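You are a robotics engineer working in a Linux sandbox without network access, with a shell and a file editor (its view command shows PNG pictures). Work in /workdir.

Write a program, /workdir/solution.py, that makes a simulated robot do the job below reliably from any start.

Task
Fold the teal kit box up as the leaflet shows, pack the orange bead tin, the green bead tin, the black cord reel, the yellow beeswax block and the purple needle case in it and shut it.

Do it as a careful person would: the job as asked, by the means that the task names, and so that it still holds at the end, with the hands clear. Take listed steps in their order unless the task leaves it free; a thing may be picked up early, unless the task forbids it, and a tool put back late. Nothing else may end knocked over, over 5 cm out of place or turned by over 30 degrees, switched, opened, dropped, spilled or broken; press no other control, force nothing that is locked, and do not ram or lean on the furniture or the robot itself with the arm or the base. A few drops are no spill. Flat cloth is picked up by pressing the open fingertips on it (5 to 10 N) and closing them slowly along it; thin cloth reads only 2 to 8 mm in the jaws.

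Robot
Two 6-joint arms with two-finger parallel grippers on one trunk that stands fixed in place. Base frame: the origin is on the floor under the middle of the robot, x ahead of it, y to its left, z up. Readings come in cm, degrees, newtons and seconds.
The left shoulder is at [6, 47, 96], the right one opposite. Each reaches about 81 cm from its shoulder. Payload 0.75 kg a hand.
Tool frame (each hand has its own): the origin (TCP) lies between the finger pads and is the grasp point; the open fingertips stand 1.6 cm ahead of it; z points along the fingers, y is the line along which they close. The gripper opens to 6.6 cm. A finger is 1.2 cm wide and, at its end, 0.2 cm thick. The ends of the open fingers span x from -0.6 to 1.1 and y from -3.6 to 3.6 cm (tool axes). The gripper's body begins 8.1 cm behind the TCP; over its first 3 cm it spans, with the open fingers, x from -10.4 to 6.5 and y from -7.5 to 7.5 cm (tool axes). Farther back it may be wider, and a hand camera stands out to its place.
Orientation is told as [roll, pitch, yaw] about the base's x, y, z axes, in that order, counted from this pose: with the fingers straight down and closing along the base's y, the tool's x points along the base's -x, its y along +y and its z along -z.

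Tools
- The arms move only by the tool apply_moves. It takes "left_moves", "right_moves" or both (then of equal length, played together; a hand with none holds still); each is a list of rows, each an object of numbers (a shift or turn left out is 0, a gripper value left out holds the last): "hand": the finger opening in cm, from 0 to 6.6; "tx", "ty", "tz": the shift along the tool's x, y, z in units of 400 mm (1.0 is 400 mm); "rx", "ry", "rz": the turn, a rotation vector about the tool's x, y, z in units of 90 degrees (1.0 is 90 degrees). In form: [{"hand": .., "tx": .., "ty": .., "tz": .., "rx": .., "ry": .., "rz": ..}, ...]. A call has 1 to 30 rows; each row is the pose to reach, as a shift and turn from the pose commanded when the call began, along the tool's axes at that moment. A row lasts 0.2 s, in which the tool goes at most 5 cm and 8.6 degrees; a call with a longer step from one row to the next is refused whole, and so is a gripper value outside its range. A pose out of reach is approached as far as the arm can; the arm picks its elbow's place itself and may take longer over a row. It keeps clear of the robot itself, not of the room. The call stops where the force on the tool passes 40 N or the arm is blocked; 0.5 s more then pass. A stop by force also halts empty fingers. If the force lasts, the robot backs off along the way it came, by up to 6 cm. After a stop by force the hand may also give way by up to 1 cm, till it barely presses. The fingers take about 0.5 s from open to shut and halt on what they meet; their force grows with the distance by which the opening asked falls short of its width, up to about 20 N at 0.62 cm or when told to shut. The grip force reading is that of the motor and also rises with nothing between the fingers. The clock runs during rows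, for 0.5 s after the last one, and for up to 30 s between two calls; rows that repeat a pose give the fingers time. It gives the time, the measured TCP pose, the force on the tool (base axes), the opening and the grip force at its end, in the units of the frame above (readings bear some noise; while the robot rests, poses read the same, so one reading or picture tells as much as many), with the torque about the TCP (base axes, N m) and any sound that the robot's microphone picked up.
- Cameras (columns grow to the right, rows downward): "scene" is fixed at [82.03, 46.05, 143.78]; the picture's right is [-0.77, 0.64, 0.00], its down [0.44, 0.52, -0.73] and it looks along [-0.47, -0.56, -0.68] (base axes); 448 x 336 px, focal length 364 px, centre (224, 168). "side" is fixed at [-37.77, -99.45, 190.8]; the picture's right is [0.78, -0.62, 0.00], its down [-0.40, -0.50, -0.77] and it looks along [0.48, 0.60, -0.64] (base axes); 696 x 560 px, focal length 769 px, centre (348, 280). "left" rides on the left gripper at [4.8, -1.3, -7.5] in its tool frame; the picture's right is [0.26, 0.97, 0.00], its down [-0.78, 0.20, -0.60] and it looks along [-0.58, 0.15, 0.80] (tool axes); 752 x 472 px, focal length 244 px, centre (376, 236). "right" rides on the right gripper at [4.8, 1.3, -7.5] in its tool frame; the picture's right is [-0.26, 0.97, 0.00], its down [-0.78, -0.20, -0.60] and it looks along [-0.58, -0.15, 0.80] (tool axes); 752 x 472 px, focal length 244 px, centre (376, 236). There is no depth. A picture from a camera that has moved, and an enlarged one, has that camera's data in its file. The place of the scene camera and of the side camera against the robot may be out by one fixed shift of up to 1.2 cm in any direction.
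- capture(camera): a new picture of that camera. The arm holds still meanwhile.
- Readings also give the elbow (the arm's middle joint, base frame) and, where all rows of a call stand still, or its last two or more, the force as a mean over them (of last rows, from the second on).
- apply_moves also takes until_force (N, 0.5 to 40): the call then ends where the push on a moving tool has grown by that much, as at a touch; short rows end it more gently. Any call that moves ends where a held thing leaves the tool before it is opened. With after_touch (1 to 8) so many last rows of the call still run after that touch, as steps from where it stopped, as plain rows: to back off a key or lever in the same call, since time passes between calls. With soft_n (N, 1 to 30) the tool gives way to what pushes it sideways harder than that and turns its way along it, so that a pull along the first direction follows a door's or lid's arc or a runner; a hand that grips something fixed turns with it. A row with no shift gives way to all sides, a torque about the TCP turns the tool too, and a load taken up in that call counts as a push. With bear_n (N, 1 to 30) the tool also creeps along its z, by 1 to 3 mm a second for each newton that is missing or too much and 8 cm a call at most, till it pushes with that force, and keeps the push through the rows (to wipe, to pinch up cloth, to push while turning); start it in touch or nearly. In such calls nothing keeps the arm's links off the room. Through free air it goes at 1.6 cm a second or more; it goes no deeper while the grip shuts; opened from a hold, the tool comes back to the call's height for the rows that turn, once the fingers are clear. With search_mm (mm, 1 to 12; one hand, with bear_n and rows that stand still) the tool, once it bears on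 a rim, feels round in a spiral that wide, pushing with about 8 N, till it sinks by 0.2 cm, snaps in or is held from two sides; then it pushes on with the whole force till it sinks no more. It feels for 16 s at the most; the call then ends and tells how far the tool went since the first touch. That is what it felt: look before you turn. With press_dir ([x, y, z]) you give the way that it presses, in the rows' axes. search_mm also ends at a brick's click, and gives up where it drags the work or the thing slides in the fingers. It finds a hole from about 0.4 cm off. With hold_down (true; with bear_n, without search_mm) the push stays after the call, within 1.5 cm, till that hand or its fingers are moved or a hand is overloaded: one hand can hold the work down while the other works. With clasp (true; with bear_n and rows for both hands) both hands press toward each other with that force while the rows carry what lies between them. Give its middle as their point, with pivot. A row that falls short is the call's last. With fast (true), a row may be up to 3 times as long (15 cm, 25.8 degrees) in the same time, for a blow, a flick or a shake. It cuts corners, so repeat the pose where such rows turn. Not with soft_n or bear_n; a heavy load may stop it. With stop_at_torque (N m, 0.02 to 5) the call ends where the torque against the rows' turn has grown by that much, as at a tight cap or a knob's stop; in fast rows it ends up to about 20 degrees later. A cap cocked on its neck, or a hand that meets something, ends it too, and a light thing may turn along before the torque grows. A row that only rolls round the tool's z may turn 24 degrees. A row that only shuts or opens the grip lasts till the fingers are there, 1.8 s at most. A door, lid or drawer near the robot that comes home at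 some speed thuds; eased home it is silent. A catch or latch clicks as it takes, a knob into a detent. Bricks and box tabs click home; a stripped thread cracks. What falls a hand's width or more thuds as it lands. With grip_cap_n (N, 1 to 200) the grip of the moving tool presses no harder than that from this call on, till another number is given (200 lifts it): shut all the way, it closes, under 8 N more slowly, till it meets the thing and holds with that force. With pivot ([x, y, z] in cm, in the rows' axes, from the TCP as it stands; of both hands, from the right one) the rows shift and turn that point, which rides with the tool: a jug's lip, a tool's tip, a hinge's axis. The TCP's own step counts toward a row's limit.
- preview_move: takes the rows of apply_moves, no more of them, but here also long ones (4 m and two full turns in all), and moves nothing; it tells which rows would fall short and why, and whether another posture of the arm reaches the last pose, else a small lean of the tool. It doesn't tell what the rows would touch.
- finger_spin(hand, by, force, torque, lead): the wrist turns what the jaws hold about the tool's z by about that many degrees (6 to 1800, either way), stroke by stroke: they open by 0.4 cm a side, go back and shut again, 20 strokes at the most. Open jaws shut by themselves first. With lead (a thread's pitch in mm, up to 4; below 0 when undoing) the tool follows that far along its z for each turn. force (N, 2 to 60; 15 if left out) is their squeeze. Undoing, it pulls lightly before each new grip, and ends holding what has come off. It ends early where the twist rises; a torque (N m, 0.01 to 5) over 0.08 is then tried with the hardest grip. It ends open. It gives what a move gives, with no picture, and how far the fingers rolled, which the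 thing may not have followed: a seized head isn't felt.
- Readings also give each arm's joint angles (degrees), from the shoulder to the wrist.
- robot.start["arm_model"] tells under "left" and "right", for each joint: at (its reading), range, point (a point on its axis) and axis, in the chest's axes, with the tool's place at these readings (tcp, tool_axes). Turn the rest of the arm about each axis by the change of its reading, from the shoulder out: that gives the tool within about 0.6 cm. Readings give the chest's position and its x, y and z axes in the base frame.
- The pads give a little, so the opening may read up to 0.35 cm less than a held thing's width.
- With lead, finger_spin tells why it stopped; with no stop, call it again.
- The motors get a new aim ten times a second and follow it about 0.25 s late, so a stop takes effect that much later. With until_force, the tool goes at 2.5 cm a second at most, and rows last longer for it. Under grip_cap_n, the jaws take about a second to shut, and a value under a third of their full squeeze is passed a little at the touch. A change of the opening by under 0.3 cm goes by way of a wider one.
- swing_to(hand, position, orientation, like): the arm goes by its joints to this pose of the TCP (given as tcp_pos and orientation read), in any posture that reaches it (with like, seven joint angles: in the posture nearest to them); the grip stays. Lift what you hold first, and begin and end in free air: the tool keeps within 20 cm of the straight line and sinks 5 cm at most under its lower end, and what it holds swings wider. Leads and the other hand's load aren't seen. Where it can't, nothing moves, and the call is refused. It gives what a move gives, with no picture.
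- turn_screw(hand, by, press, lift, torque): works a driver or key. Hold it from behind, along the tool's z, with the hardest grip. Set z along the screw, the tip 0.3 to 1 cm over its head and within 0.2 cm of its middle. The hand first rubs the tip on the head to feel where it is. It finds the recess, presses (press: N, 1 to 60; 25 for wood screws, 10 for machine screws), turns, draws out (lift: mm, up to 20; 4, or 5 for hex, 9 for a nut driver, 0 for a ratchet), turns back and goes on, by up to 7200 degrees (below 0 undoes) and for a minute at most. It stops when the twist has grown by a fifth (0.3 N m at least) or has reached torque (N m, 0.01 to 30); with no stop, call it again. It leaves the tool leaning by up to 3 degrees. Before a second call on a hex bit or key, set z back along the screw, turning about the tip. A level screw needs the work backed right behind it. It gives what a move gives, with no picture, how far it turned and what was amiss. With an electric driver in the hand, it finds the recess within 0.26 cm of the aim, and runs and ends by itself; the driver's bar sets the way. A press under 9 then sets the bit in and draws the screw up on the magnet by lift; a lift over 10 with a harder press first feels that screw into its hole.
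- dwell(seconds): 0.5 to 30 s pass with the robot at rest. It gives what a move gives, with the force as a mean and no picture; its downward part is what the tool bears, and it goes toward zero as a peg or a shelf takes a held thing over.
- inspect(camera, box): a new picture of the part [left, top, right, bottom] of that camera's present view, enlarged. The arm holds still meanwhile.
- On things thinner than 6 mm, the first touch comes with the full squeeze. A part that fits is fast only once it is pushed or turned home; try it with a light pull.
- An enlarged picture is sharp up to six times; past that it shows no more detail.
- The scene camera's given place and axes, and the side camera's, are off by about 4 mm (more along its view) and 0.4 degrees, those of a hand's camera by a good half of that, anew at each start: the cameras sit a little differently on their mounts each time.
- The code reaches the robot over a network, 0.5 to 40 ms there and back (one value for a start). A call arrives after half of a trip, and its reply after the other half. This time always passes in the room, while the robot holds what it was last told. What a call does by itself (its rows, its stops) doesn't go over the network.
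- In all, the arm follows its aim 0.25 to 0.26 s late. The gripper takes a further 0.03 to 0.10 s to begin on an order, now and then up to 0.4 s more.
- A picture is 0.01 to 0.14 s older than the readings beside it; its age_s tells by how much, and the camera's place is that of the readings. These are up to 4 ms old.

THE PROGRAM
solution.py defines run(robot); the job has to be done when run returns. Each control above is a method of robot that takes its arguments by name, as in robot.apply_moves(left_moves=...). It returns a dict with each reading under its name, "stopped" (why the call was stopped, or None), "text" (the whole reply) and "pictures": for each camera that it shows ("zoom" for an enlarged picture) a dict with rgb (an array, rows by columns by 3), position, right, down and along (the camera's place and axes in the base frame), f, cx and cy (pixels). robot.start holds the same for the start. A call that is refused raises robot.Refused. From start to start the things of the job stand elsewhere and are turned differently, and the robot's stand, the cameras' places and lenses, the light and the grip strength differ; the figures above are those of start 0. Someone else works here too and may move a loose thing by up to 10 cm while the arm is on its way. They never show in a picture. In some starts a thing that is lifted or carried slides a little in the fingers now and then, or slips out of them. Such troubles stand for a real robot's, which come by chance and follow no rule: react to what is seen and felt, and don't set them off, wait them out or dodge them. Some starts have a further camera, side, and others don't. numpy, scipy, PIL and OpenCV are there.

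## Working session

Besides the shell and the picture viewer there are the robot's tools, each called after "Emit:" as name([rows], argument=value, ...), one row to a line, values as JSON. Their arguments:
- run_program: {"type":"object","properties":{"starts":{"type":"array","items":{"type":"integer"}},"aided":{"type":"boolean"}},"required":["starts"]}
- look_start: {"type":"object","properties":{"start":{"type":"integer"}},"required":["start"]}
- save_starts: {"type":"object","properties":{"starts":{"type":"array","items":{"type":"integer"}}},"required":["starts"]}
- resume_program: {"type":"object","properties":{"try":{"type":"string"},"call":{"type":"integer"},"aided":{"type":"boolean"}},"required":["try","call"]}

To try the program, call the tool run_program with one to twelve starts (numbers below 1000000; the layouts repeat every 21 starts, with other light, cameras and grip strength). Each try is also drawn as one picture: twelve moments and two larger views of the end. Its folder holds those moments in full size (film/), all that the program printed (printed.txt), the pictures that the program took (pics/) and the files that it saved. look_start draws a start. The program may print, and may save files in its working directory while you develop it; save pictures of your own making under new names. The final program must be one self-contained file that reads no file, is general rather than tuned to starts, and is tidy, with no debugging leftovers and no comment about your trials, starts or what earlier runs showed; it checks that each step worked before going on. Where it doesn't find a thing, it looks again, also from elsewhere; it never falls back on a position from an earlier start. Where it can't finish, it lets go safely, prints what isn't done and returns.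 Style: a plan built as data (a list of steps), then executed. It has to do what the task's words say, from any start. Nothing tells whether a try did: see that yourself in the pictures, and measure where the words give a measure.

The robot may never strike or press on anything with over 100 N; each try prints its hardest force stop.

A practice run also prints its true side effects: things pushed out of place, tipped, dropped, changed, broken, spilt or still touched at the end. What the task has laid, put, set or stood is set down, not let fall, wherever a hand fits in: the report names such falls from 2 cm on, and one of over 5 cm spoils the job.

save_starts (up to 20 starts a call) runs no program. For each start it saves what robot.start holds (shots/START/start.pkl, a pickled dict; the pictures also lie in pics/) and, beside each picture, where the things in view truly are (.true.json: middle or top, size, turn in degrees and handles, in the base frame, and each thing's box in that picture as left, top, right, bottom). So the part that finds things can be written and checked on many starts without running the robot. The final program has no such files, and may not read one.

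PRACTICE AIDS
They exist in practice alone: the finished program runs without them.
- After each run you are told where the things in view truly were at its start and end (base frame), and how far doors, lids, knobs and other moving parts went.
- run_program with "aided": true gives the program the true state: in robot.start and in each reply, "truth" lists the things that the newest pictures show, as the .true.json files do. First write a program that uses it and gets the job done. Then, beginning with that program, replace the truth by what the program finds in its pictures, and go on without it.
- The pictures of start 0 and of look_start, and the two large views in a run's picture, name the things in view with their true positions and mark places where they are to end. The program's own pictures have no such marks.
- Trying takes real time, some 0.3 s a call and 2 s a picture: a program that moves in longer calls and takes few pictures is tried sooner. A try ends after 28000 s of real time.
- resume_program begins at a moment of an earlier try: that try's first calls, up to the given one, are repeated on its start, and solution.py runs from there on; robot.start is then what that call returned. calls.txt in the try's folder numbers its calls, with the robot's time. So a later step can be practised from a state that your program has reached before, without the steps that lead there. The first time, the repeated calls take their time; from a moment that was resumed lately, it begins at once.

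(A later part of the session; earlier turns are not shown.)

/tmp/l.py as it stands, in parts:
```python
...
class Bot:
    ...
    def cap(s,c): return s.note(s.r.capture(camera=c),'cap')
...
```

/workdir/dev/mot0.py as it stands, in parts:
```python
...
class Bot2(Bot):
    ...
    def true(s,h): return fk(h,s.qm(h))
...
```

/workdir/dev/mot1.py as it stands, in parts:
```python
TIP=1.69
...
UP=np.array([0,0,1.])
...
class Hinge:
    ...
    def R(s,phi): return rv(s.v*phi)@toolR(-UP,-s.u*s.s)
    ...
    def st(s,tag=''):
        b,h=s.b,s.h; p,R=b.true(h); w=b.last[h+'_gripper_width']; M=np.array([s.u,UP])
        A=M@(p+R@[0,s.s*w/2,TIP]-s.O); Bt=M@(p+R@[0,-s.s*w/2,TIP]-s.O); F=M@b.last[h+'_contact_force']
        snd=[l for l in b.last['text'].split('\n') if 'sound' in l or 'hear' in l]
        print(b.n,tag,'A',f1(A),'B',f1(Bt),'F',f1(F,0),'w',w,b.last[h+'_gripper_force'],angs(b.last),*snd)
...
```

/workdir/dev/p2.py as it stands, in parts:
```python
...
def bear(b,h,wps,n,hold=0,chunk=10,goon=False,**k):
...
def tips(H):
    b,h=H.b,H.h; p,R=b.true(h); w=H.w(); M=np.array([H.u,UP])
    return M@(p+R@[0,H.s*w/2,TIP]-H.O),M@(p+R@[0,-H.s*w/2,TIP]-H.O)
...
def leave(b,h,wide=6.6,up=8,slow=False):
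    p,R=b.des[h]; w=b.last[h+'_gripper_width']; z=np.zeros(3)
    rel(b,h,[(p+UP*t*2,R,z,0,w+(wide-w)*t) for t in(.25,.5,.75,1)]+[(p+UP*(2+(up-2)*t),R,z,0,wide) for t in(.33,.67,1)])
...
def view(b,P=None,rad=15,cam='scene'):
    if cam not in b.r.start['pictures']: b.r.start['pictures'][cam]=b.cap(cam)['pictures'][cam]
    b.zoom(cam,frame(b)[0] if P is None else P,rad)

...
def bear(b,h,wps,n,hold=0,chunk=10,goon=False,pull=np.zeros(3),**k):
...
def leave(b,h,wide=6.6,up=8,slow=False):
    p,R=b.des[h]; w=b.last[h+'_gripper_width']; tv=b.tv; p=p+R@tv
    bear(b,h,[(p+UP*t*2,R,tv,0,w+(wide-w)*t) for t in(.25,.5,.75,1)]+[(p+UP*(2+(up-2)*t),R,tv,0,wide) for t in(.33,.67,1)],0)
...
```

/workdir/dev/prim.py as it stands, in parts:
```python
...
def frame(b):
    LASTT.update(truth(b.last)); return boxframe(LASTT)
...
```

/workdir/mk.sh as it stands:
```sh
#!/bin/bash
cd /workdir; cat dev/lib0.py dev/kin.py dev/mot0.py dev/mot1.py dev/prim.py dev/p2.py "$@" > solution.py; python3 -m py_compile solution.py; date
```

Emit:
resume_program(try="037_start9", call=307, aided=true)

```text
start 9: the program ran to its end; ended at 676 s after 29 calls; force stops 0; side effects: none; picture: runs/039_start9/film.png
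truly, at the start (base frame, cm): teal kit box middle [37.9, 7.4, 74.1], turned -82.0 degrees; orange bead tin middle [39.0, -19.6, 75.0], turned 92.0 degrees; teal kit box inside top [38.1, 7.4, 74.3], turned -82.0 degrees; green bead tin middle [28.4, -14.0, 75.0], turned 93.0 degrees; black cord reel middle [47.0, -20.6, 75.1], turned -157.0 degrees; yellow beeswax block middle [52.5, -11.2, 74.9], turned -32.0 degrees; purple needle case middle [38.1, -11.8, 74.8], turned -72.0 degrees; teal kit box front wall middle [29.4, 6.2, 74.1], turned to -0.0 degrees (shut 90.0, open 0.0); teal kit box wall top middle [27.0, 5.8, 74.1], turned to -0.0 degrees (shut 90.0, open 0.0); teal kit box right side middle [39.4, -3.4, 74.1], turned to 0.0 degrees (shut 90.0, open 0.0); teal kit box inner wall middle [24.5, 5.5, 74.1], turned to 0.0 degrees (shut 90.0, open 0.0); teal kit box right front ear middle [30.7, -4.5, 74.1], turned to -0.0 degrees (shut 90.0, open 0.0); teal kit box back wall middle [46.4, 8.5, 74.1], turned to -0.0 degrees (shut 90.0, open 0.0); teal kit box left side middle [36.4, 18.1, 74.1], turned to 0.0 degrees (shut 90.0, open 0.0); teal kit box left front ear middle [27.7, 16.8, 74.1], turned to -0.0 degrees (shut 90.0, open 0.0); teal kit box right back ear middle [47.8, -2.2, 74.1], turned to 0.0 degrees (shut 90.0, open 0.0)
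truly, at the end (base frame, cm): teal kit box middle [42.0, 24.2, 74.2], turned -131.0 degrees; orange bead tin middle [39.0, -19.6, 75.0], turned 92.0 degrees; teal kit box inside top [42.1, 24.1, 74.3], turned -131.0 degrees; green bead tin middle [28.4, -14.0, 75.0], turned 93.0 degrees; black cord reel middle [47.0, -20.6, 75.1], turned -157.0 degrees; yellow beeswax block middle [52.5, -11.2, 74.9], turned -32.0 degrees; purple needle case middle [37.1, -14.1, 74.8], turned -39.0 degrees; teal kit box inner wall middle [36.6, 28.8, 79.4], turned to 36.2 degrees (shut 90.0, open 0.0); teal kit box wall top middle [35.2, 30.0, 77.9], turned to 58.0 degrees (shut 90.0, open 0.0); teal kit box front wall middle [36.1, 29.2, 75.9], turned to 51.6 degrees (shut 90.0, open 0.0); teal kit box left front ear middle [41.2, 33.1, 76.6], turned to 81.9 degrees (shut 90.0, open 0.0); teal kit box right front ear middle [33.0, 23.7, 76.6], turned to 82.0 degrees (shut 90.0, open 0.0); teal kit box left side middle [47.8, 30.9, 76.3], turned to 83.3 degrees (shut 90.0, open 0.0); teal kit box right side middle [36.1, 17.4, 76.3], turned to 83.4 degrees (shut 90.0, open 0.0); teal kit box left back ear middle [51.4, 24.7, 76.5], turned to 74.3 degrees (shut 90.0, open 0.0); teal kit box right back ear middle [42.8, 14.7, 76.5], turned to 71.2 degrees (shut 90.0, open 0.0)
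truly, parts that move: teal kit box front wall turns from 90 (shut) to 0 (open) degrees: -0 at the start, -0 to 89.5 on the way, 51.6 at the end; teal kit box wall top turns from 90 (shut) to 0 (open) degrees: -0 at the start, -0 to 95.2 on the way, 58 at the end; teal kit box right side turns from 90 (shut) to 0 (open) degrees: 0 at the start, 0 to 92.2 on the way, 83.4 at the end; teal kit box inner wall turns from 90 (shut) to 0 (open) degrees: 0 at the start, 0 to 69.6 on the way, 36.2 at the end; teal kit box right front ear turns from 90 (shut) to 0 (open) degrees: -0 at the start, -0 to 100.4 on the way, 82 at the end; teal kit box back wall turns from 90 (shut) to 0 (open) degrees: -0 at the start, -0 to 0.2 on the way, -0 at the end; teal kit box left side turns from 90 (shut) to 0 (open) degrees: 0 at the start, 0 to 92.2 on the way, 83.3 at the end; teal kit box left front ear turns from 90 (shut) to 0 (open) degrees: -0 at the start, -0 to 98 on the way, 81.9 at the end
5 grip A [-0.02, 2.91] B [0.15, 2.89] F [1.0, 7.0] w 0.18 32.5 LS83 LF81 RF80 LB74 FW50 WT44 IW5 | [44.7, 21.6, 74.1] y-131.0 t0
7 carried A [-1.15, 9.24] B [1.82, 9.14] F [1.0, -4.0] w 2.97 0.1 LS83 LF82 RF80 LB74 FW50 WT44 IW5 | [41.0, 25.0, 74.2] y-131.0 t0
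flip [(np.float64(1.0), 'mat'), (np.float64(2.8), 'joint')]
11 grip A [2.38, 6.16] B [2.56, 6.19] F [-2.0, 2.0] w 0.18 32.6 LS83 RS80 LF81 RF80 LB74 RB72 FW49 WT44 IW5 | [41.0, 25.1, 74.2] y-131.0 t0
12 turned A [-0.13, 5.51] B [-0.02, 5.66] F [10.0, 4.0] w 0.18 33.3 LS82 RS80 LF82 RF81 LB74 RB72 FW57 WT78 IW9 | [41.2, 25.0, 74.1] y-131.0 t0
13 opened A [-4.05, 3.35] B [-1.67, 4.88] F [-7.0, 4.0] w 2.82 2.2 LS87 RS87 LF96 RF98 LB74 RB72 FW70 WT93 IW10 | [41.3, 24.9, 74.1] y-131.0 t0
14 more A [-5.03, 3.94] B [-2.22, 4.56] F [-2.0, 10.0] w 2.88 2.9 LS90 RS90 LF96 RF99 LB74 RB72 FW72 WT95 IW13 | [41.5, 24.7, 74.1] y-131.0 t0
15 level A [-6.25, 5.03] B [-3.48, 4.5] F [4.0, 22.0] w 2.82 2.1 LS90 RS91 LF98 RF100 LB74 RB72 FW74 WT93 IW16 | [42.4, 24.0, 74.1] y-131.0 t0
16 shut A [-4.52, 4.53] B [-4.52, 4.53] F [-9.0, 11.0] w 0.0 25.9 LS90 RS90 LF94 RF97 LB74 RB71 FW74 WT93 IW16 | [43.2, 23.3, 74.2] y-131.0 t0
17 rolled A [-3.94, 4.61] B [-3.94, 4.61] F [-0.0, 14.0] w 0.0 25.5 LS90 RS90 LF89 RF90 LB74 RB71 FW73 WT93 IW16 | [42.8, 23.6, 74.2] y-131.0 t0
18 swapped A [-4.19, 4.57] B [0.28, 7.16] F [-8.0, 15.0] w 5.16 0.0 LS90 RS90 LF90 RF90 LB74 RB71 FW74 WT89 IW23 | [43.0, 23.4, 74.1] y-131.0 t0
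19 down20 A [-4.16, 4.19] B [0.2, 5.0] F [2.0, 24.0] w 4.44 0.1 LS92 RS92 LF95 RF95 LB74 RB71 FW77 WT78 IW41 | [42.8, 23.5, 74.1] y-131.0 t0
20 down35 A [-4.63, 3.7] B [-0.79, 3.64] F [-2.0, 23.0] w 3.84 0.0 LS92 RS92 LF96 RF96 LB74 RB71 FW82 WT73 IW52 | [42.7, 23.6, 74.1] y-131.0 t0
21 down50 A [-4.48, 3.61] B [-1.33, 3.54] F [1.0, 25.0] w 3.15 0.1 LS92 RS92 LF96 RF96 LB74 RB71 FW82 WT71 IW55 | [42.6, 23.7, 74.1] y-131.0 t0
22 down65 A [-2.87, 2.01] B [-0.83, 2.03] F [-2.0, 5.0] w 2.04 1.5 LS90 RS90 LF90 RF90 LB74 RB71 FW88 WT95 IW62 | [41.8, 24.4, 74.1] y-131.0 t0
23 down80 A [-2.8, 1.95] B [-0.97, 1.97] F [-1.0, 10.0] w 1.83 32.8 LS89 RS89 LF90 RF90 LB74 RB71 FW90 WT92 IW67 | [41.8, 24.4, 74.1] y-131.0 t0
24 squeeze A [-2.76, 1.95] B [-0.96, 1.96] F [-1.0, 9.0] w 1.8 33.6 LS89 RS89 LF90 RF90 LB74 RB71 FW90 WT90 IW70 | [41.8, 24.4, 74.1] y-131.0 t0
26 up A [-3.41, 10.16] B [0.61, 10.12] F [-0.0, -4.0] w 4.02 0.0 LS83 RS84 LF82 RF82 LB74 RB71 FW52 WT58 IW36 | [42.0, 24.2, 74.2] y-131.0 t0
```

```bash
cd /workdir && cat > dev/e29.py <<'E'
def main(b,h):
    c,B=frame(b); H=Hinge(b,h,c+B@[0,-6.4,0],B@[0,-1,0]); p,R=b.true(h); H.s=1 if R[:,1]@H.u<0 else -1
    H.st('start'); A,Bt=tips(H); b.tv=np.array([0,0,TIP]); Z=b.tv
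    P=H.P(*((A+Bt)/2)); T=lambda f,dz:(P+UP*dz,H.R(f),Z,None,0)
    for f,dz in((-5,.5),(-10,.7),(-16,.8),(-8,.6),(0,.3),(8,.1),(0,.1)):
        bear(b,h,[T(f,dz)],0,hold=1); H.st('%d'%f)
    bear(b,h,[(*T(0,.3)[:4],4)],0,hold=2); leave(b,h,wide=4); H.st('up'); b.cap(h); view(b)
E
./mk.sh dev/e29.py; sed -n 329,334p runs/039_start9/calls.txt
```

```text
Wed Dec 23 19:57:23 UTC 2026
329 670.0 s apply_moves
330 671.5 s apply_moves
331 672.8 s apply_moves
332 673.8 s apply_moves
333 675.6 s apply_moves
334 675.7 s capture
```

Emit:
resume_program(try="039_start9", call=331, aided=true)

```text
start 9: the program ran to its end; ended at 683 s after 14 calls; force stops 0; side effects: none; picture: runs/040_start9/film.png
truly, at the start (base frame, cm): teal kit box middle [37.9, 7.4, 74.1], turned -82.0 degrees; orange bead tin middle [39.0, -19.6, 75.0], turned 92.0 degrees; teal kit box inside top [38.1, 7.4, 74.3], turned -82.0 degrees; green bead tin middle [28.4, -14.0, 75.0], turned 93.0 degrees; black cord reel middle [47.0, -20.6, 75.1], turned -157.0 degrees; yellow beeswax block middle [52.5, -11.2, 74.9], turned -32.0 degrees; purple needle case middle [38.1, -11.8, 74.8], turned -72.0 degrees; teal kit box front wall middle [29.4, 6.2, 74.1], turned to -0.0 degrees (shut 90.0, open 0.0); teal kit box wall top middle [27.0, 5.8, 74.1], turned to -0.0 degrees (shut 90.0, open 0.0); teal kit box right side middle [39.4, -3.4, 74.1], turned to 0.0 degrees (shut 90.0, open 0.0); teal kit box inner wall middle [24.5, 5.5, 74.1], turned to 0.0 degrees (shut 90.0, open 0.0); teal kit box right front ear middle [30.7, -4.5, 74.1], turned to -0.0 degrees (shut 90.0, open 0.0); teal kit box back wall middle [46.4, 8.5, 74.1], turned to -0.0 degrees (shut 90.0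, open 0.0); teal kit box left side middle [36.4, 18.1, 74.1], turned to 0.0 degrees (shut 90.0, open 0.0); teal kit box left front ear middle [27.7, 16.8, 74.1], turned to -0.0 degrees (shut 90.0, open 0.0); teal kit box right back ear middle [47.8, -2.2, 74.1], turned to 0.0 degrees (shut 90.0, open 0.0)
truly, at the end (base frame, cm): teal kit box middle [42.2, 24.7, 74.2], turned -131.0 degrees; orange bead tin middle [39.0, -19.6, 75.0], turned 92.0 degrees; teal kit box inside top [42.3, 24.6, 74.3], turned -131.0 degrees; green bead tin middle [28.4, -14.0, 75.0], turned 93.0 degrees; black cord reel middle [47.0, -20.6, 75.1], turned -157.0 degrees; yellow beeswax block middle [52.5, -11.2, 74.9], turned -32.0 degrees; purple needle case middle [37.1, -14.1, 74.8], turned -39.0 degrees; teal kit box wall top middle [37.5, 28.7, 78.5], turned to 80.6 degrees (shut 90.0, open 0.0); teal kit box inner wall middle [37.8, 28.5, 76.4], turned to 98.3 degrees (shut 90.0, open 0.0); teal kit box front wall middle [37.3, 28.9, 76.3], turned to 89.4 degrees (shut 90.0, open 0.0); teal kit box right side middle [36.5, 18.1, 76.3], turned to 88.6 degrees (shut 90.0, open 0.0); teal kit box left side middle [47.8, 31.3, 76.3], turned to 88.6 degrees (shut 90.0, open 0.0); teal kit box right back ear middle [43.2, 15.4, 76.3], turned to 71.3 degrees (shut 90.0, open 0.0); teal kit box left back ear middle [51.4, 25.2, 76.3], turned to 74.4 degrees (shut 90.0, open 0.0); teal kit box back wall middle [48.7, 19.1, 74.2], turned to 0.0 degrees (shut 90.0, open 0.0); red warp roller middle [47.8, 44.1, 77.0], turned -90.0 degrees
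truly, parts that move: teal kit box front wall turns from 90 (shut) to 0 (open) degrees: -0 at the start, -0 to 90.6 on the way, 89.4 at the end; teal kit box wall top turns from 90 (shut) to 0 (open) degrees: -0 at the start, -0 to 95.2 on the way, 80.6 at the end; teal kit box right side turns from 90 (shut) to 0 (open) degrees: 0 at the start, 0 to 92.2 on the way, 88.6 at the end; teal kit box inner wall turns from 90 (shut) to 0 (open) degrees: 0 at the start, 0 to 106.6 on the way, 98.3 at the end; teal kit box right front ear turns from 90 (shut) to 0 (open) degrees: -0 at the start, -0 to 100.4 on the way, 89.5 at the end; teal kit box back wall turns from 90 (shut) to 0 (open) degrees: -0 at the start, -0 to 0.2 on the way, 0 at the end; teal kit box left side turns from 90 (shut) to 0 (open) degrees: 0 at the start, 0 to 92.2 on the way, 88.6 at the end; teal kit box left front ear turns from 90 (shut) to 0 (open) degrees: -0 at the start, -0 to 98 on the way, 89.5 at the end
2 start A [-1.75, 1.95] B [0.05, 1.96] F [-1.0, 9.0] w 1.8 33.3 LS89 RS89 LF90 RF90 LB74 RB71 FW90 WT90 IW70 | [41.8, 24.4, 74.1] y-131.0 t0
3 -5 A [-1.2, 2.07] B [0.03, 1.98] F [-3.0, 0.0] w 1.23 32.8 LS89 RS89 LF90 RF90 LB74 RB71 FW89 WT74 IW96 | [41.8, 24.4, 74.1] y-131.0 t0
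4 -10 A [-0.88, 2.11] B [0.13, 1.95] F [-5.0, 0.0] w 1.02 27.5 LS89 RS89 LF90 RF90 LB74 RB71 FW89 WT71 IW105 | [41.8, 24.4, 74.6] y-131.0 t4
5 -16 A [-0.81, 2.15] B [0.14, 1.9] F [-6.0, -4.0] w 0.99 25.6 LS89 RS89 LF90 RF90 LB74 RB71 FW90 WT71 IW105 | [41.8, 24.4, 75.3] y-130.0 t11
6 -8 A [-0.52, 2.25] B [0.46, 2.13] F [6.0, 2.0] w 0.99 25.4 LS89 RS89 LF90 RF90 LB74 RB71 FW90 WT71 IW105 | [41.7, 24.9, 74.6] y-130.0 t3
7 0 A [-0.75, 2.04] B [0.21, 2.04] F [6.0, 4.0] w 0.96 24.9 LS88 RS88 LF90 RF90 LB74 RB71 FW90 WT71 IW107 | [42.0, 24.9, 74.2] y-131.0 t0
8 8 A [-0.82, 1.96] B [0.13, 2.09] F [7.0, 5.0] w 0.96 24.3 LS88 RS88 LF90 RF90 LB74 RB71 FW91 WT79 IW102 | [42.1, 24.8, 74.2] y-131.0 t0
9 0 A [-0.91, 1.9] B [-0.07, 1.91] F [-2.0, 7.0] w 0.84 22.0 LS89 RS89 LF90 RF90 LB74 RB71 FW90 WT79 IW102 | [42.2, 24.7, 74.1] y-131.0 t0
11 up A [-1.78, 9.1] B [2.18, 9.2] F [0.0, -4.0] w 3.96 0.0 LS89 RS89 LF90 RF90 LB74 RB71 FW89 WT81 IW98 | [42.2, 24.7, 74.2] y-131.0 t0
```

```bash
cd /workdir && ls && ls dev runs | head -150 && cat mk.sh && wc -l dev/*.py
```

```text
__pycache__
dev
mk.sh
pics
runs
shots
solution.py
start0
dev:
e1.py
e10.py
e11.py
e12.py
e13.py
e14.py
e15.py
e16.py
e17.py
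e18.py
e19.py
e2.py
e20.py
e21.py
e22.py
e23.py
e24.py
e25.py
e26.py
e27.py
e28.py
e29.py
e3.py
e4.py
e5.py
e6.py
e7.py
e8.py
e9.py
feas.py
fit1.py
fit2.py
fit3.py
fit4.py
fit5.py
fit6.py
grid.py
kin.py
lib0.py
maps.py
mont.py
mot0.py
mot1.py
p2.py
prim.py
rect.py
show.py

runs:
002_start1
003_start15
004_start15
005_start9
006_start3
006_start9
007_start9
008_start9
009_start9
010_start9
011_start9
012_start9
013_start9
014_start9
015_start9
016_start9
017_start9
018_start9
019_start9
020_start9
021_start9
022_start9
023_start9
024_start9
025_start9
026_start9
027_start9
028_start9
029_start9
030_start9
031_start9
032_start9
033_start9
034_start9
035_start9
036_start9
037_start9
038_start9
039_start9
040_start9
#!/bin/bash
cd /workdir; cat dev/lib0.py dev/kin.py dev/mot0.py dev/mot1.py dev/prim.py dev/p2.py "$@" > solution.py; python3 -m py_compile solution.py; date
   17 dev/e1.py
    6 dev/e10.py
   16 dev/e11.py
    6 dev/e12.py
   14 dev/e13.py
   14 dev/e14.py
   18 dev/e15.py
   27 dev/e16.py
   15 dev/e17.py
    5 dev/e18.py
    9 dev/e19.py
   11 dev/e2.py
    7 dev/e20.py
    9 dev/e21.py
    7 dev/e22.py
    3 dev/e23.py
    4 dev/e24.py
    4 dev/e25.py
    4 dev/e26.py
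    5 dev/e27.py
    3 dev/e28.py
    7 dev/e29.py
   23 dev/e3.py
   25 dev/e4.py
   24 dev/e5.py
   29 dev/e6.py
   18 dev/e7.py
   20 dev/e8.py
   28 dev/e9.py
   46 dev/feas.py
   27 dev/fit1.py
   62 dev/fit2.py
   26 dev/fit3.py
   28 dev/fit4.py
   19 dev/fit5.py
   17 dev/fit6.py
   13 dev/grid.py
   28 dev/kin.py
   70 dev/lib0.py
   29 dev/maps.py
   12 dev/mont.py
   41 dev/mot0.py
   39 dev/mot1.py
  283 dev/p2.py
   45 dev/prim.py
   11 dev/rect.py
    9 dev/show.py
 1183 total
```

```bash
cd /workdir && cat dev/lib0.py dev/kin.py dev/mot0.py dev/mot1.py
```

```text
import numpy as np, pickle, time
from scipy.spatial.transform import Rotation as Rot
R0=np.diag([-1.,1,-1])
def rpy2R(o): return Rot.from_euler('xyz',o,degrees=True).as_matrix()@R0
def R2rpy(R): return Rot.from_matrix(R@R0).as_euler('xyz',degrees=True)
def rv(v): return Rot.from_rotvec(np.radians(np.asarray(v,float))).as_matrix()
def f1(v,n=2): return np.round(np.asarray(v,float),n).tolist()
LOG=[]
class Bot:
    def __init__(s,robot):
        s.r=robot; s.last=robot.start
        s.cmd={h:(np.array(robot.start[h+'_tcp_pos']),rpy2R(robot.start[h+'_orientation'])) for h in('left','right')}
        s.n=0
    def pose(s,h): return np.array(s.last[h+'_tcp_pos']),rpy2R(s.last[h+'_orientation'])
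    def note(s,r,tag):
        s.n+=1
        if 'left_tcp_pos' in r: s.last=r
        LOG.append((s.n,tag,{k:v for k,v in r.items() if k not in('pictures','text')},dict(s.cmd)))
        return r
    def swing(s,h,p,R,**k):
        r=s.r.swing_to(hand=h,position=f1(p,3),orientation=f1(R2rpy(R),3),**k)
        s.cmd[h]=(np.array(p,float),R); return s.note(r,'swing')
    def rows(s,h,poses):
        p0,Rc=s.cmd[h]; out=[]
        for q in poses:
            t=Rc.T@(np.array(q[0])-p0)/40; w=Rot.from_matrix(Rc.T@q[1]).as_rotvec()/(np.pi/2)
            row=dict(tx=t[0],ty=t[1],tz=t[2],rx=w[0],ry=w[1],rz=w[2])
            if len(q)>2 and q[2] is not None: row['hand']=q[2]
            out.append({k:float(v) for k,v in row.items()})
        return out
    def play(s,h,poses,**k):
        for i in range(0,len(poses),30):
            ps=poses[i:i+30]
            r=s.r.apply_moves(**{h+'_moves':s.rows(h,ps)},**k)
            s.cmd[h]=(np.array(ps[-1][0],float),ps[-1][1]); s.note(r,'play')
            if r['stopped']: print('STOPPED',r['stopped']); break
        return r
    def line(s,a,b,step=2.5,ang=7,g=None):
        w=Rot.from_matrix(a[1].T@b[1]).as_rotvec()
        n=int(max(1,np.ceil(np.linalg.norm(np.array(b[0])-a[0])/step),np.ceil(np.degrees(np.linalg.norm(w))/ang)))
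        return [(np.array(a[0])+(np.array(b[0])-a[0])*(i/n),a[1]@Rot.from_rotvec(w*i/n).as_matrix(),g) for i in range(1,n+1)]
    def go(s,h,p,R=None,g=None,step=2.5,hold=0,**k):
        if R is None: R=s.cmd[h][1]
        ps=s.line(s.cmd[h],(p,R),step,g=g); ps+=[ps[-1]]*hold
        return s.play(h,ps,**k)
    def show(s,h,tag=''):
        p,R=s.pose(h); pc,Rc=s.cmd[h]
        print(s.n,tag,h[0],'t',s.last['time'],'p',f1(p),'err',f1(p-pc),'rerr',f1(np.degrees(Rot.from_matrix(R@Rc.T).as_rotvec()),1),'F',s.last[h+'_contact_force'],'w',s.last[h+'_gripper_width'])
    def cap(s,c): return s.note(s.r.capture(camera=c),'cap')
    def zoom(s,c,P,rad):
        pic=s.r.start['pictures'][c]; d=np.array(P)-pic['position']; z=d@pic['along']
        u=pic['cx']+pic['f']*(d@pic['right'])/z; v=pic['cy']+pic['f']*(d@pic['down'])/z; k=pic['f']*rad/z
        H,W=pic['rgb'].shape[:2]; kx=k*W/H
        u=np.clip(u,kx,W-kx); v=np.clip(v,k,H-k)
        return s.note(s.r.inspect(camera=c,box=[int(u-kx),int(v-k),int(u+kx),int(v+k)]),'zoom')
    def save(s): pickle.dump(LOG,open('log.pkl','wb'))
def truth(r): return {t['name'].replace('teal kit box ',''):t for t in r.get('truth',[])}
def boxframe(T):
    b=T['teal kit box']; return np.array([b['centre'][0],b['centre'][1],74.0]),rv([0,0,b['yaw']])
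SH={'left side':'LS','right side':'RS','left front ear':'LF','right front ear':'RF','left back ear':'LB','right back ear':'RB','front wall':'FW','wall top':'WT','inner wall':'IW','back wall':'BW','lid':'LID','left lid wing':'LW','right lid wing':'RW','lid flap':'FL'}
def angs(r):
    T=truth(r); s=' '.join('%s%.0f'%(v,T[k]['now']) for k,v in SH.items() if k in T and abs(T[k]['now'])>0.5)
    if 'teal kit box' in T: b=T['teal kit box']; s+=' | %s y%s t%s'%(b['centre'],b['yaw'],b['tilt'])
    return s
def toolR(z,y):
    z=np.array(z,float); z/=np.linalg.norm(z); y=np.array(y,float); y-=z*(y@z); y/=np.linalg.norm(y)
    return np.column_stack([np.cross(y,z),y,z])
def tr(b,h,tag=''):
    p,R=b.pose(h); pc,Rc=b.cmd[h]; snd=[l for l in b.last['text'].split('\n') if 'sound' in l or 'hear' in l]
    print(b.n,tag,h[0],f1(p),'e',f1(p-pc),'F',b.last[h+'_contact_force'],'w',b.last[h+'_gripper_width'],angs(b.last),*snd)
SIDE={'left':-1.,'right':1.}
UPPER=np.array([5.955,0,30.]); FORE=30.0; HAND=19.97
MT=np.array([[0,0,1.],[0,1,0],[-1,0,0]])
def rx(a): c,s=np.cos(a),np.sin(a); return np.array([[1,0,0],[0,c,-s],[0,s,c]])
def ry(a): c,s=np.cos(a),np.sin(a); return np.array([[c,0,s],[0,1,0],[-s,0,c]])
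def rz(a): c,s=np.cos(a),np.sin(a); return np.array([[c,-s,0],[s,c,0],[0,0,1]])
def shoulder(h): return np.array([6.,-47*SIDE[h],96.])
def chain(h,q):
    S=shoulder(h); A=rz(q[0]); B=A@ry(q[1]); E=S+B@UPPER; C=B@ry(q[2]-np.pi/2); Wr=E+C[:,0]*FORE
    D=C@rx(q[3]); F=D@ry(q[4]); G=F@rx(q[5])
    return Wr+G[:,0]*HAND,G@MT,np.array([S,S,E,Wr,Wr,Wr]),np.array([A[:,2],A[:,1],A[:,1],C[:,0],D[:,1],F[:,0]])
def fk(h,q): return chain(h,q)[:2]
def wrap(a): return (a+np.pi)%(2*np.pi)-np.pi
def ik(h,p,R,near=None):
    w=np.asarray(p)-R[:,2]*HAND-shoulder(h); r=np.hypot(w[0],w[1]); d=np.hypot(r,w[2]); L=np.linalg.norm(UPPER); off=np.arctan2(UPPER[0],UPPER[2])
    if d>L+FORE: return None
    q0=np.arctan2(w[1],w[0])
    q1=np.arctan2(r,w[2])-np.arccos((L*L+d*d-FORE*FORE)/(2*L*d))-off
    q2=np.pi-np.arccos((L*L+FORE*FORE-d*d)/(2*L*FORE))+off
    M=(rz(q0)@ry(q1+q2-np.pi/2)).T@R@MT.T
    q4=np.arccos(np.clip(M[0,0],-1,1)); q3=np.arctan2(M[1,0],-M[2,0]); q5=np.arctan2(M[0,1],M[0,2])
    a=np.array([q0,q1,q2,q3,q4,q5]); b=np.array([q0,q1,q2,wrap(q3+np.pi),-q4,wrap(q5+np.pi)])
    if near is not None and abs(b[3]-near[3])<abs(a[3]-near[3]): return b
    return a
def qread(h,r):
    j=np.radians(r[h+'_joint angles'])[[0,1,3,4,5,6]]; s=SIDE[h]; return j*[s,1,1,s,1,s]
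def jac(h,q):
    p,R,O,Z=chain(h,q); return np.vstack([np.cross(Z,p-O).T,Z.T])
FRIC=np.radians([.27,.79,.44,.13,.1,.32])
def sag(h,q):
    p,R,O,Z=chain(h,q); g=np.array([0,0,-1.])
    M=[(.8,(O[1]+O[2])/2,1),(.7,O[2]+(O[3]-O[2])*.55,2),(.75,O[3]+R[:,2]*7-R[:,0]*1,5)]
    return np.radians([0,.17,.18,1.1,.3,0])*np.array([sum(m*Z[j]@np.cross(P-O[j],g) for m,P,last in M if j<=last) for j in range(6)])*.0981
class Bot2(Bot):
    def __init__(s,robot,dq):
        Bot.__init__(s,robot); s.dq={h:np.radians(dq[h]) for h in SIDE}; s.dir={h:np.zeros(6) for h in SIDE}; s.qd={h:s.qm(h) for h in SIDE}; s.des={h:s.true(h) for h in SIDE}
    def qm(s,h): return ik(h,*s.pose(h),near=qread(h,s.last))+s.dq[h]
    def true(s,h): return fk(h,s.qm(h))
    def comp(s,h,p,R):
        q=ik(h,p,R,s.qd[h]); s.dir[h]=np.clip(s.dir[h]+wrap(q-s.qd[h])/np.radians(.15),-1,1); s.qd[h]=q; s.des[h]=(np.array(p),R)
        return fk(h,q-s.dq[h]+FRIC*s.dir[h]-sag(h,q))
    def jump(s,h,p,R):
        q=ik(h,p,R); s.qd[h]=s.qm(h); sg=np.array([SIDE[h],1,1,SIDE[h],1,SIDE[h]])
        return s.swing(h,*s.comp(h,p,R),like=f1(np.degrees(np.insert(q*sg,2,0))))
    def path(s,h,wps,step=1.2,hold=1,**k):
        ps=[]; a=s.des[h]
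        for w in wps:
            w=(np.array(w[0],float),w[1] if len(w)>1 and w[1] is not None else a[1],w[2] if len(w)>2 else None)
            ps+=s.line(a,w,step,5,w[2]); a=w
        ps=[(*s.comp(h,p,R),g) for p,R,g in ps]; ps+=[ps[-1]]*hold
        r=s.play(h,ps,**k)
        if r['stopped']: s.cmd[h]=s.pose(h); s.qd[h]=s.qm(h); s.des[h]=s.true(h); s.dir[h]*=0
        return r
def tt(b,h,c,B,tipv,tag=''):
    p,R=b.true(h); pd,Rd=b.des[h]; snd=[l for l in b.last['text'].split('\n') if 'sound' in l or 'hear' in l]
    print(b.n,tag,h[0],f1(B.T@(p+R@tipv-c)),'e',f1(B.T@(p+R@tipv-pd-Rd@tipv)),'F',f1(B.T@b.last[h+'_contact_force'],0),'w',b.last[h+'_gripper_width'],angs(b.last),*snd)
DQ9={'left':[0.3,-0.34,0.17,-1.5,-0.37,1.3],'right':[-2.11,-0.15,-0.37,4.69,2.76,2.59]}
KJ=np.array([80,160,240,60,200,10.])
def fpath(s,h,wps,tipv,hold=0,**k):
    ps=[]
    for w in wps:
        p,R,F=w[:3]; g=w[3] if len(w)>3 else None
        q=ik(h,np.array(p)-R@tipv,R,s.qd[h]); s.dir[h]=np.clip(s.dir[h]+wrap(q-s.qd[h])/np.radians(.15),-1,1); s.qd[h]=q; s.des[h]=fk(h,q)
        _,_,O,Z=chain(h,q); tau=np.array([Z[j]@np.cross(p-O[j],F) for j in range(6)])/100
        ps.append((*fk(h,q-s.dq[h]+FRIC*s.dir[h]-sag(h,q)+tau/KJ),g))
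    r=s.play(h,ps+[ps[-1]]*hold,**k)
    if r['stopped']: s.cmd[h]=s.pose(h); s.qd[h]=s.qm(h); s.des[h]=s.true(h); s.dir[h]*=0
    return r
Bot2.fpath=fpath
TIP=1.69
def unit(v): v=np.asarray(v,float); return v/np.linalg.norm(v)
UP=np.array([0,0,1.])
def drive(s,h,wps,hold=0,step=2.5,ang=5,**k):
    """wps: (point, R, tipv, F, g): interpolated in the point that rides at tipv"""
    if not hasattr(s,'F'): s.F={a:np.zeros(3) for a in SIDE}
    ps=[]; p0,Ra=s.des[h]; Fa=s.F[h]
    for w in wps:
        P,Rb,tv,Fb,g=w[:5]; Fb=np.zeros(3) if Fb is None else np.array(Fb,float); P0=p0+Ra@tv
        rot=Rot.from_matrix(Ra.T@Rb).as_rotvec()
        n=int(max(1,np.ceil(np.linalg.norm(P-P0)/step),np.ceil(np.degrees(np.linalg.norm(rot))/ang),np.ceil(np.linalg.norm(Fb-Fa)/6)))
        for i in range(1,n+1):
            t=i/n; R=Ra@Rot.from_rotvec(rot*t).as_matrix(); p=P0+(P-P0)*t; F=Fa+(Fb-Fa)*t
            q=ik(h,p-R@tv,R,s.qd[h]); s.dir[h]=np.clip(s.dir[h]+wrap(q-s.qd[h])/np.radians(.15),-1,1); s.qd[h]=q
            _,_,O,Z=chain(h,q); tau=np.array([Z[j]@np.cross(p-O[j],F) for j in range(6)])/100
            if np.linalg.norm(F)>1: s.dir[h][1:3]=np.clip(tau[1:3]/.6,-1,1)
            ps.append((*fk(h,q-s.dq[h]+FRIC*s.dir[h]-sag(h,q)+tau/KJ),g))
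        p0,Ra,Fa=P-Rb@tv,Rb,Fb
    s.des[h]=(p0,Ra); s.F[h]=Fa
    r=s.play(h,ps+[ps[-1]]*hold,**k)
    if r['stopped']: s.cmd[h]=s.pose(h); s.qd[h]=s.qm(h); s.des[h]=s.true(h); s.dir[h]*=0; s.F[h]=np.zeros(3)
    return r
Bot2.drive=drive
class Hinge:
    def __init__(s,b,h,O,u,flip=None):
        s.b,s.h,s.O,s.u=b,h,np.array(O,float),unit(u); s.v=np.cross(s.u,UP); s.s=1
        if flip is None:
            q=ik(h,s.O+UP*2,s.R(0)); flip=abs(q[5])>np.pi/2
        if flip: s.s=-1
    def R(s,phi): return rv(s.v*phi)@toolR(-UP,-s.u*s.s)
    def P(s,a,z): return s.O+s.u*a+UP*z
    def A(s,a,z,phi,w,f=0,g=None): return (s.P(a,z),s.R(phi),np.array([0,s.s*w/2,TIP]),-UP*f,g)
    def Bf(s,a,z,phi,w,f=0,g=None): return (s.P(a,z),s.R(phi),np.array([0,-s.s*w/2,TIP]),-UP*f,g)
    def st(s,tag=''):
        b,h=s.b,s.h; p,R=b.true(h); w=b.last[h+'_gripper_width']; M=np.array([s.u,UP])
        A=M@(p+R@[0,s.s*w/2,TIP]-s.O); Bt=M@(p+R@[0,-s.s*w/2,TIP]-s.O); F=M@b.last[h+'_contact_force']
        snd=[l for l in b.last['text'].split('\n') if 'sound' in l or 'hear' in l]
        print(b.n,tag,'A',f1(A),'B',f1(Bt),'F',f1(F,0),'w',w,b.last[h+'_gripper_force'],angs(b.last),*snd)
    def w(s): return s.b.last[s.h+'_gripper_width']
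```

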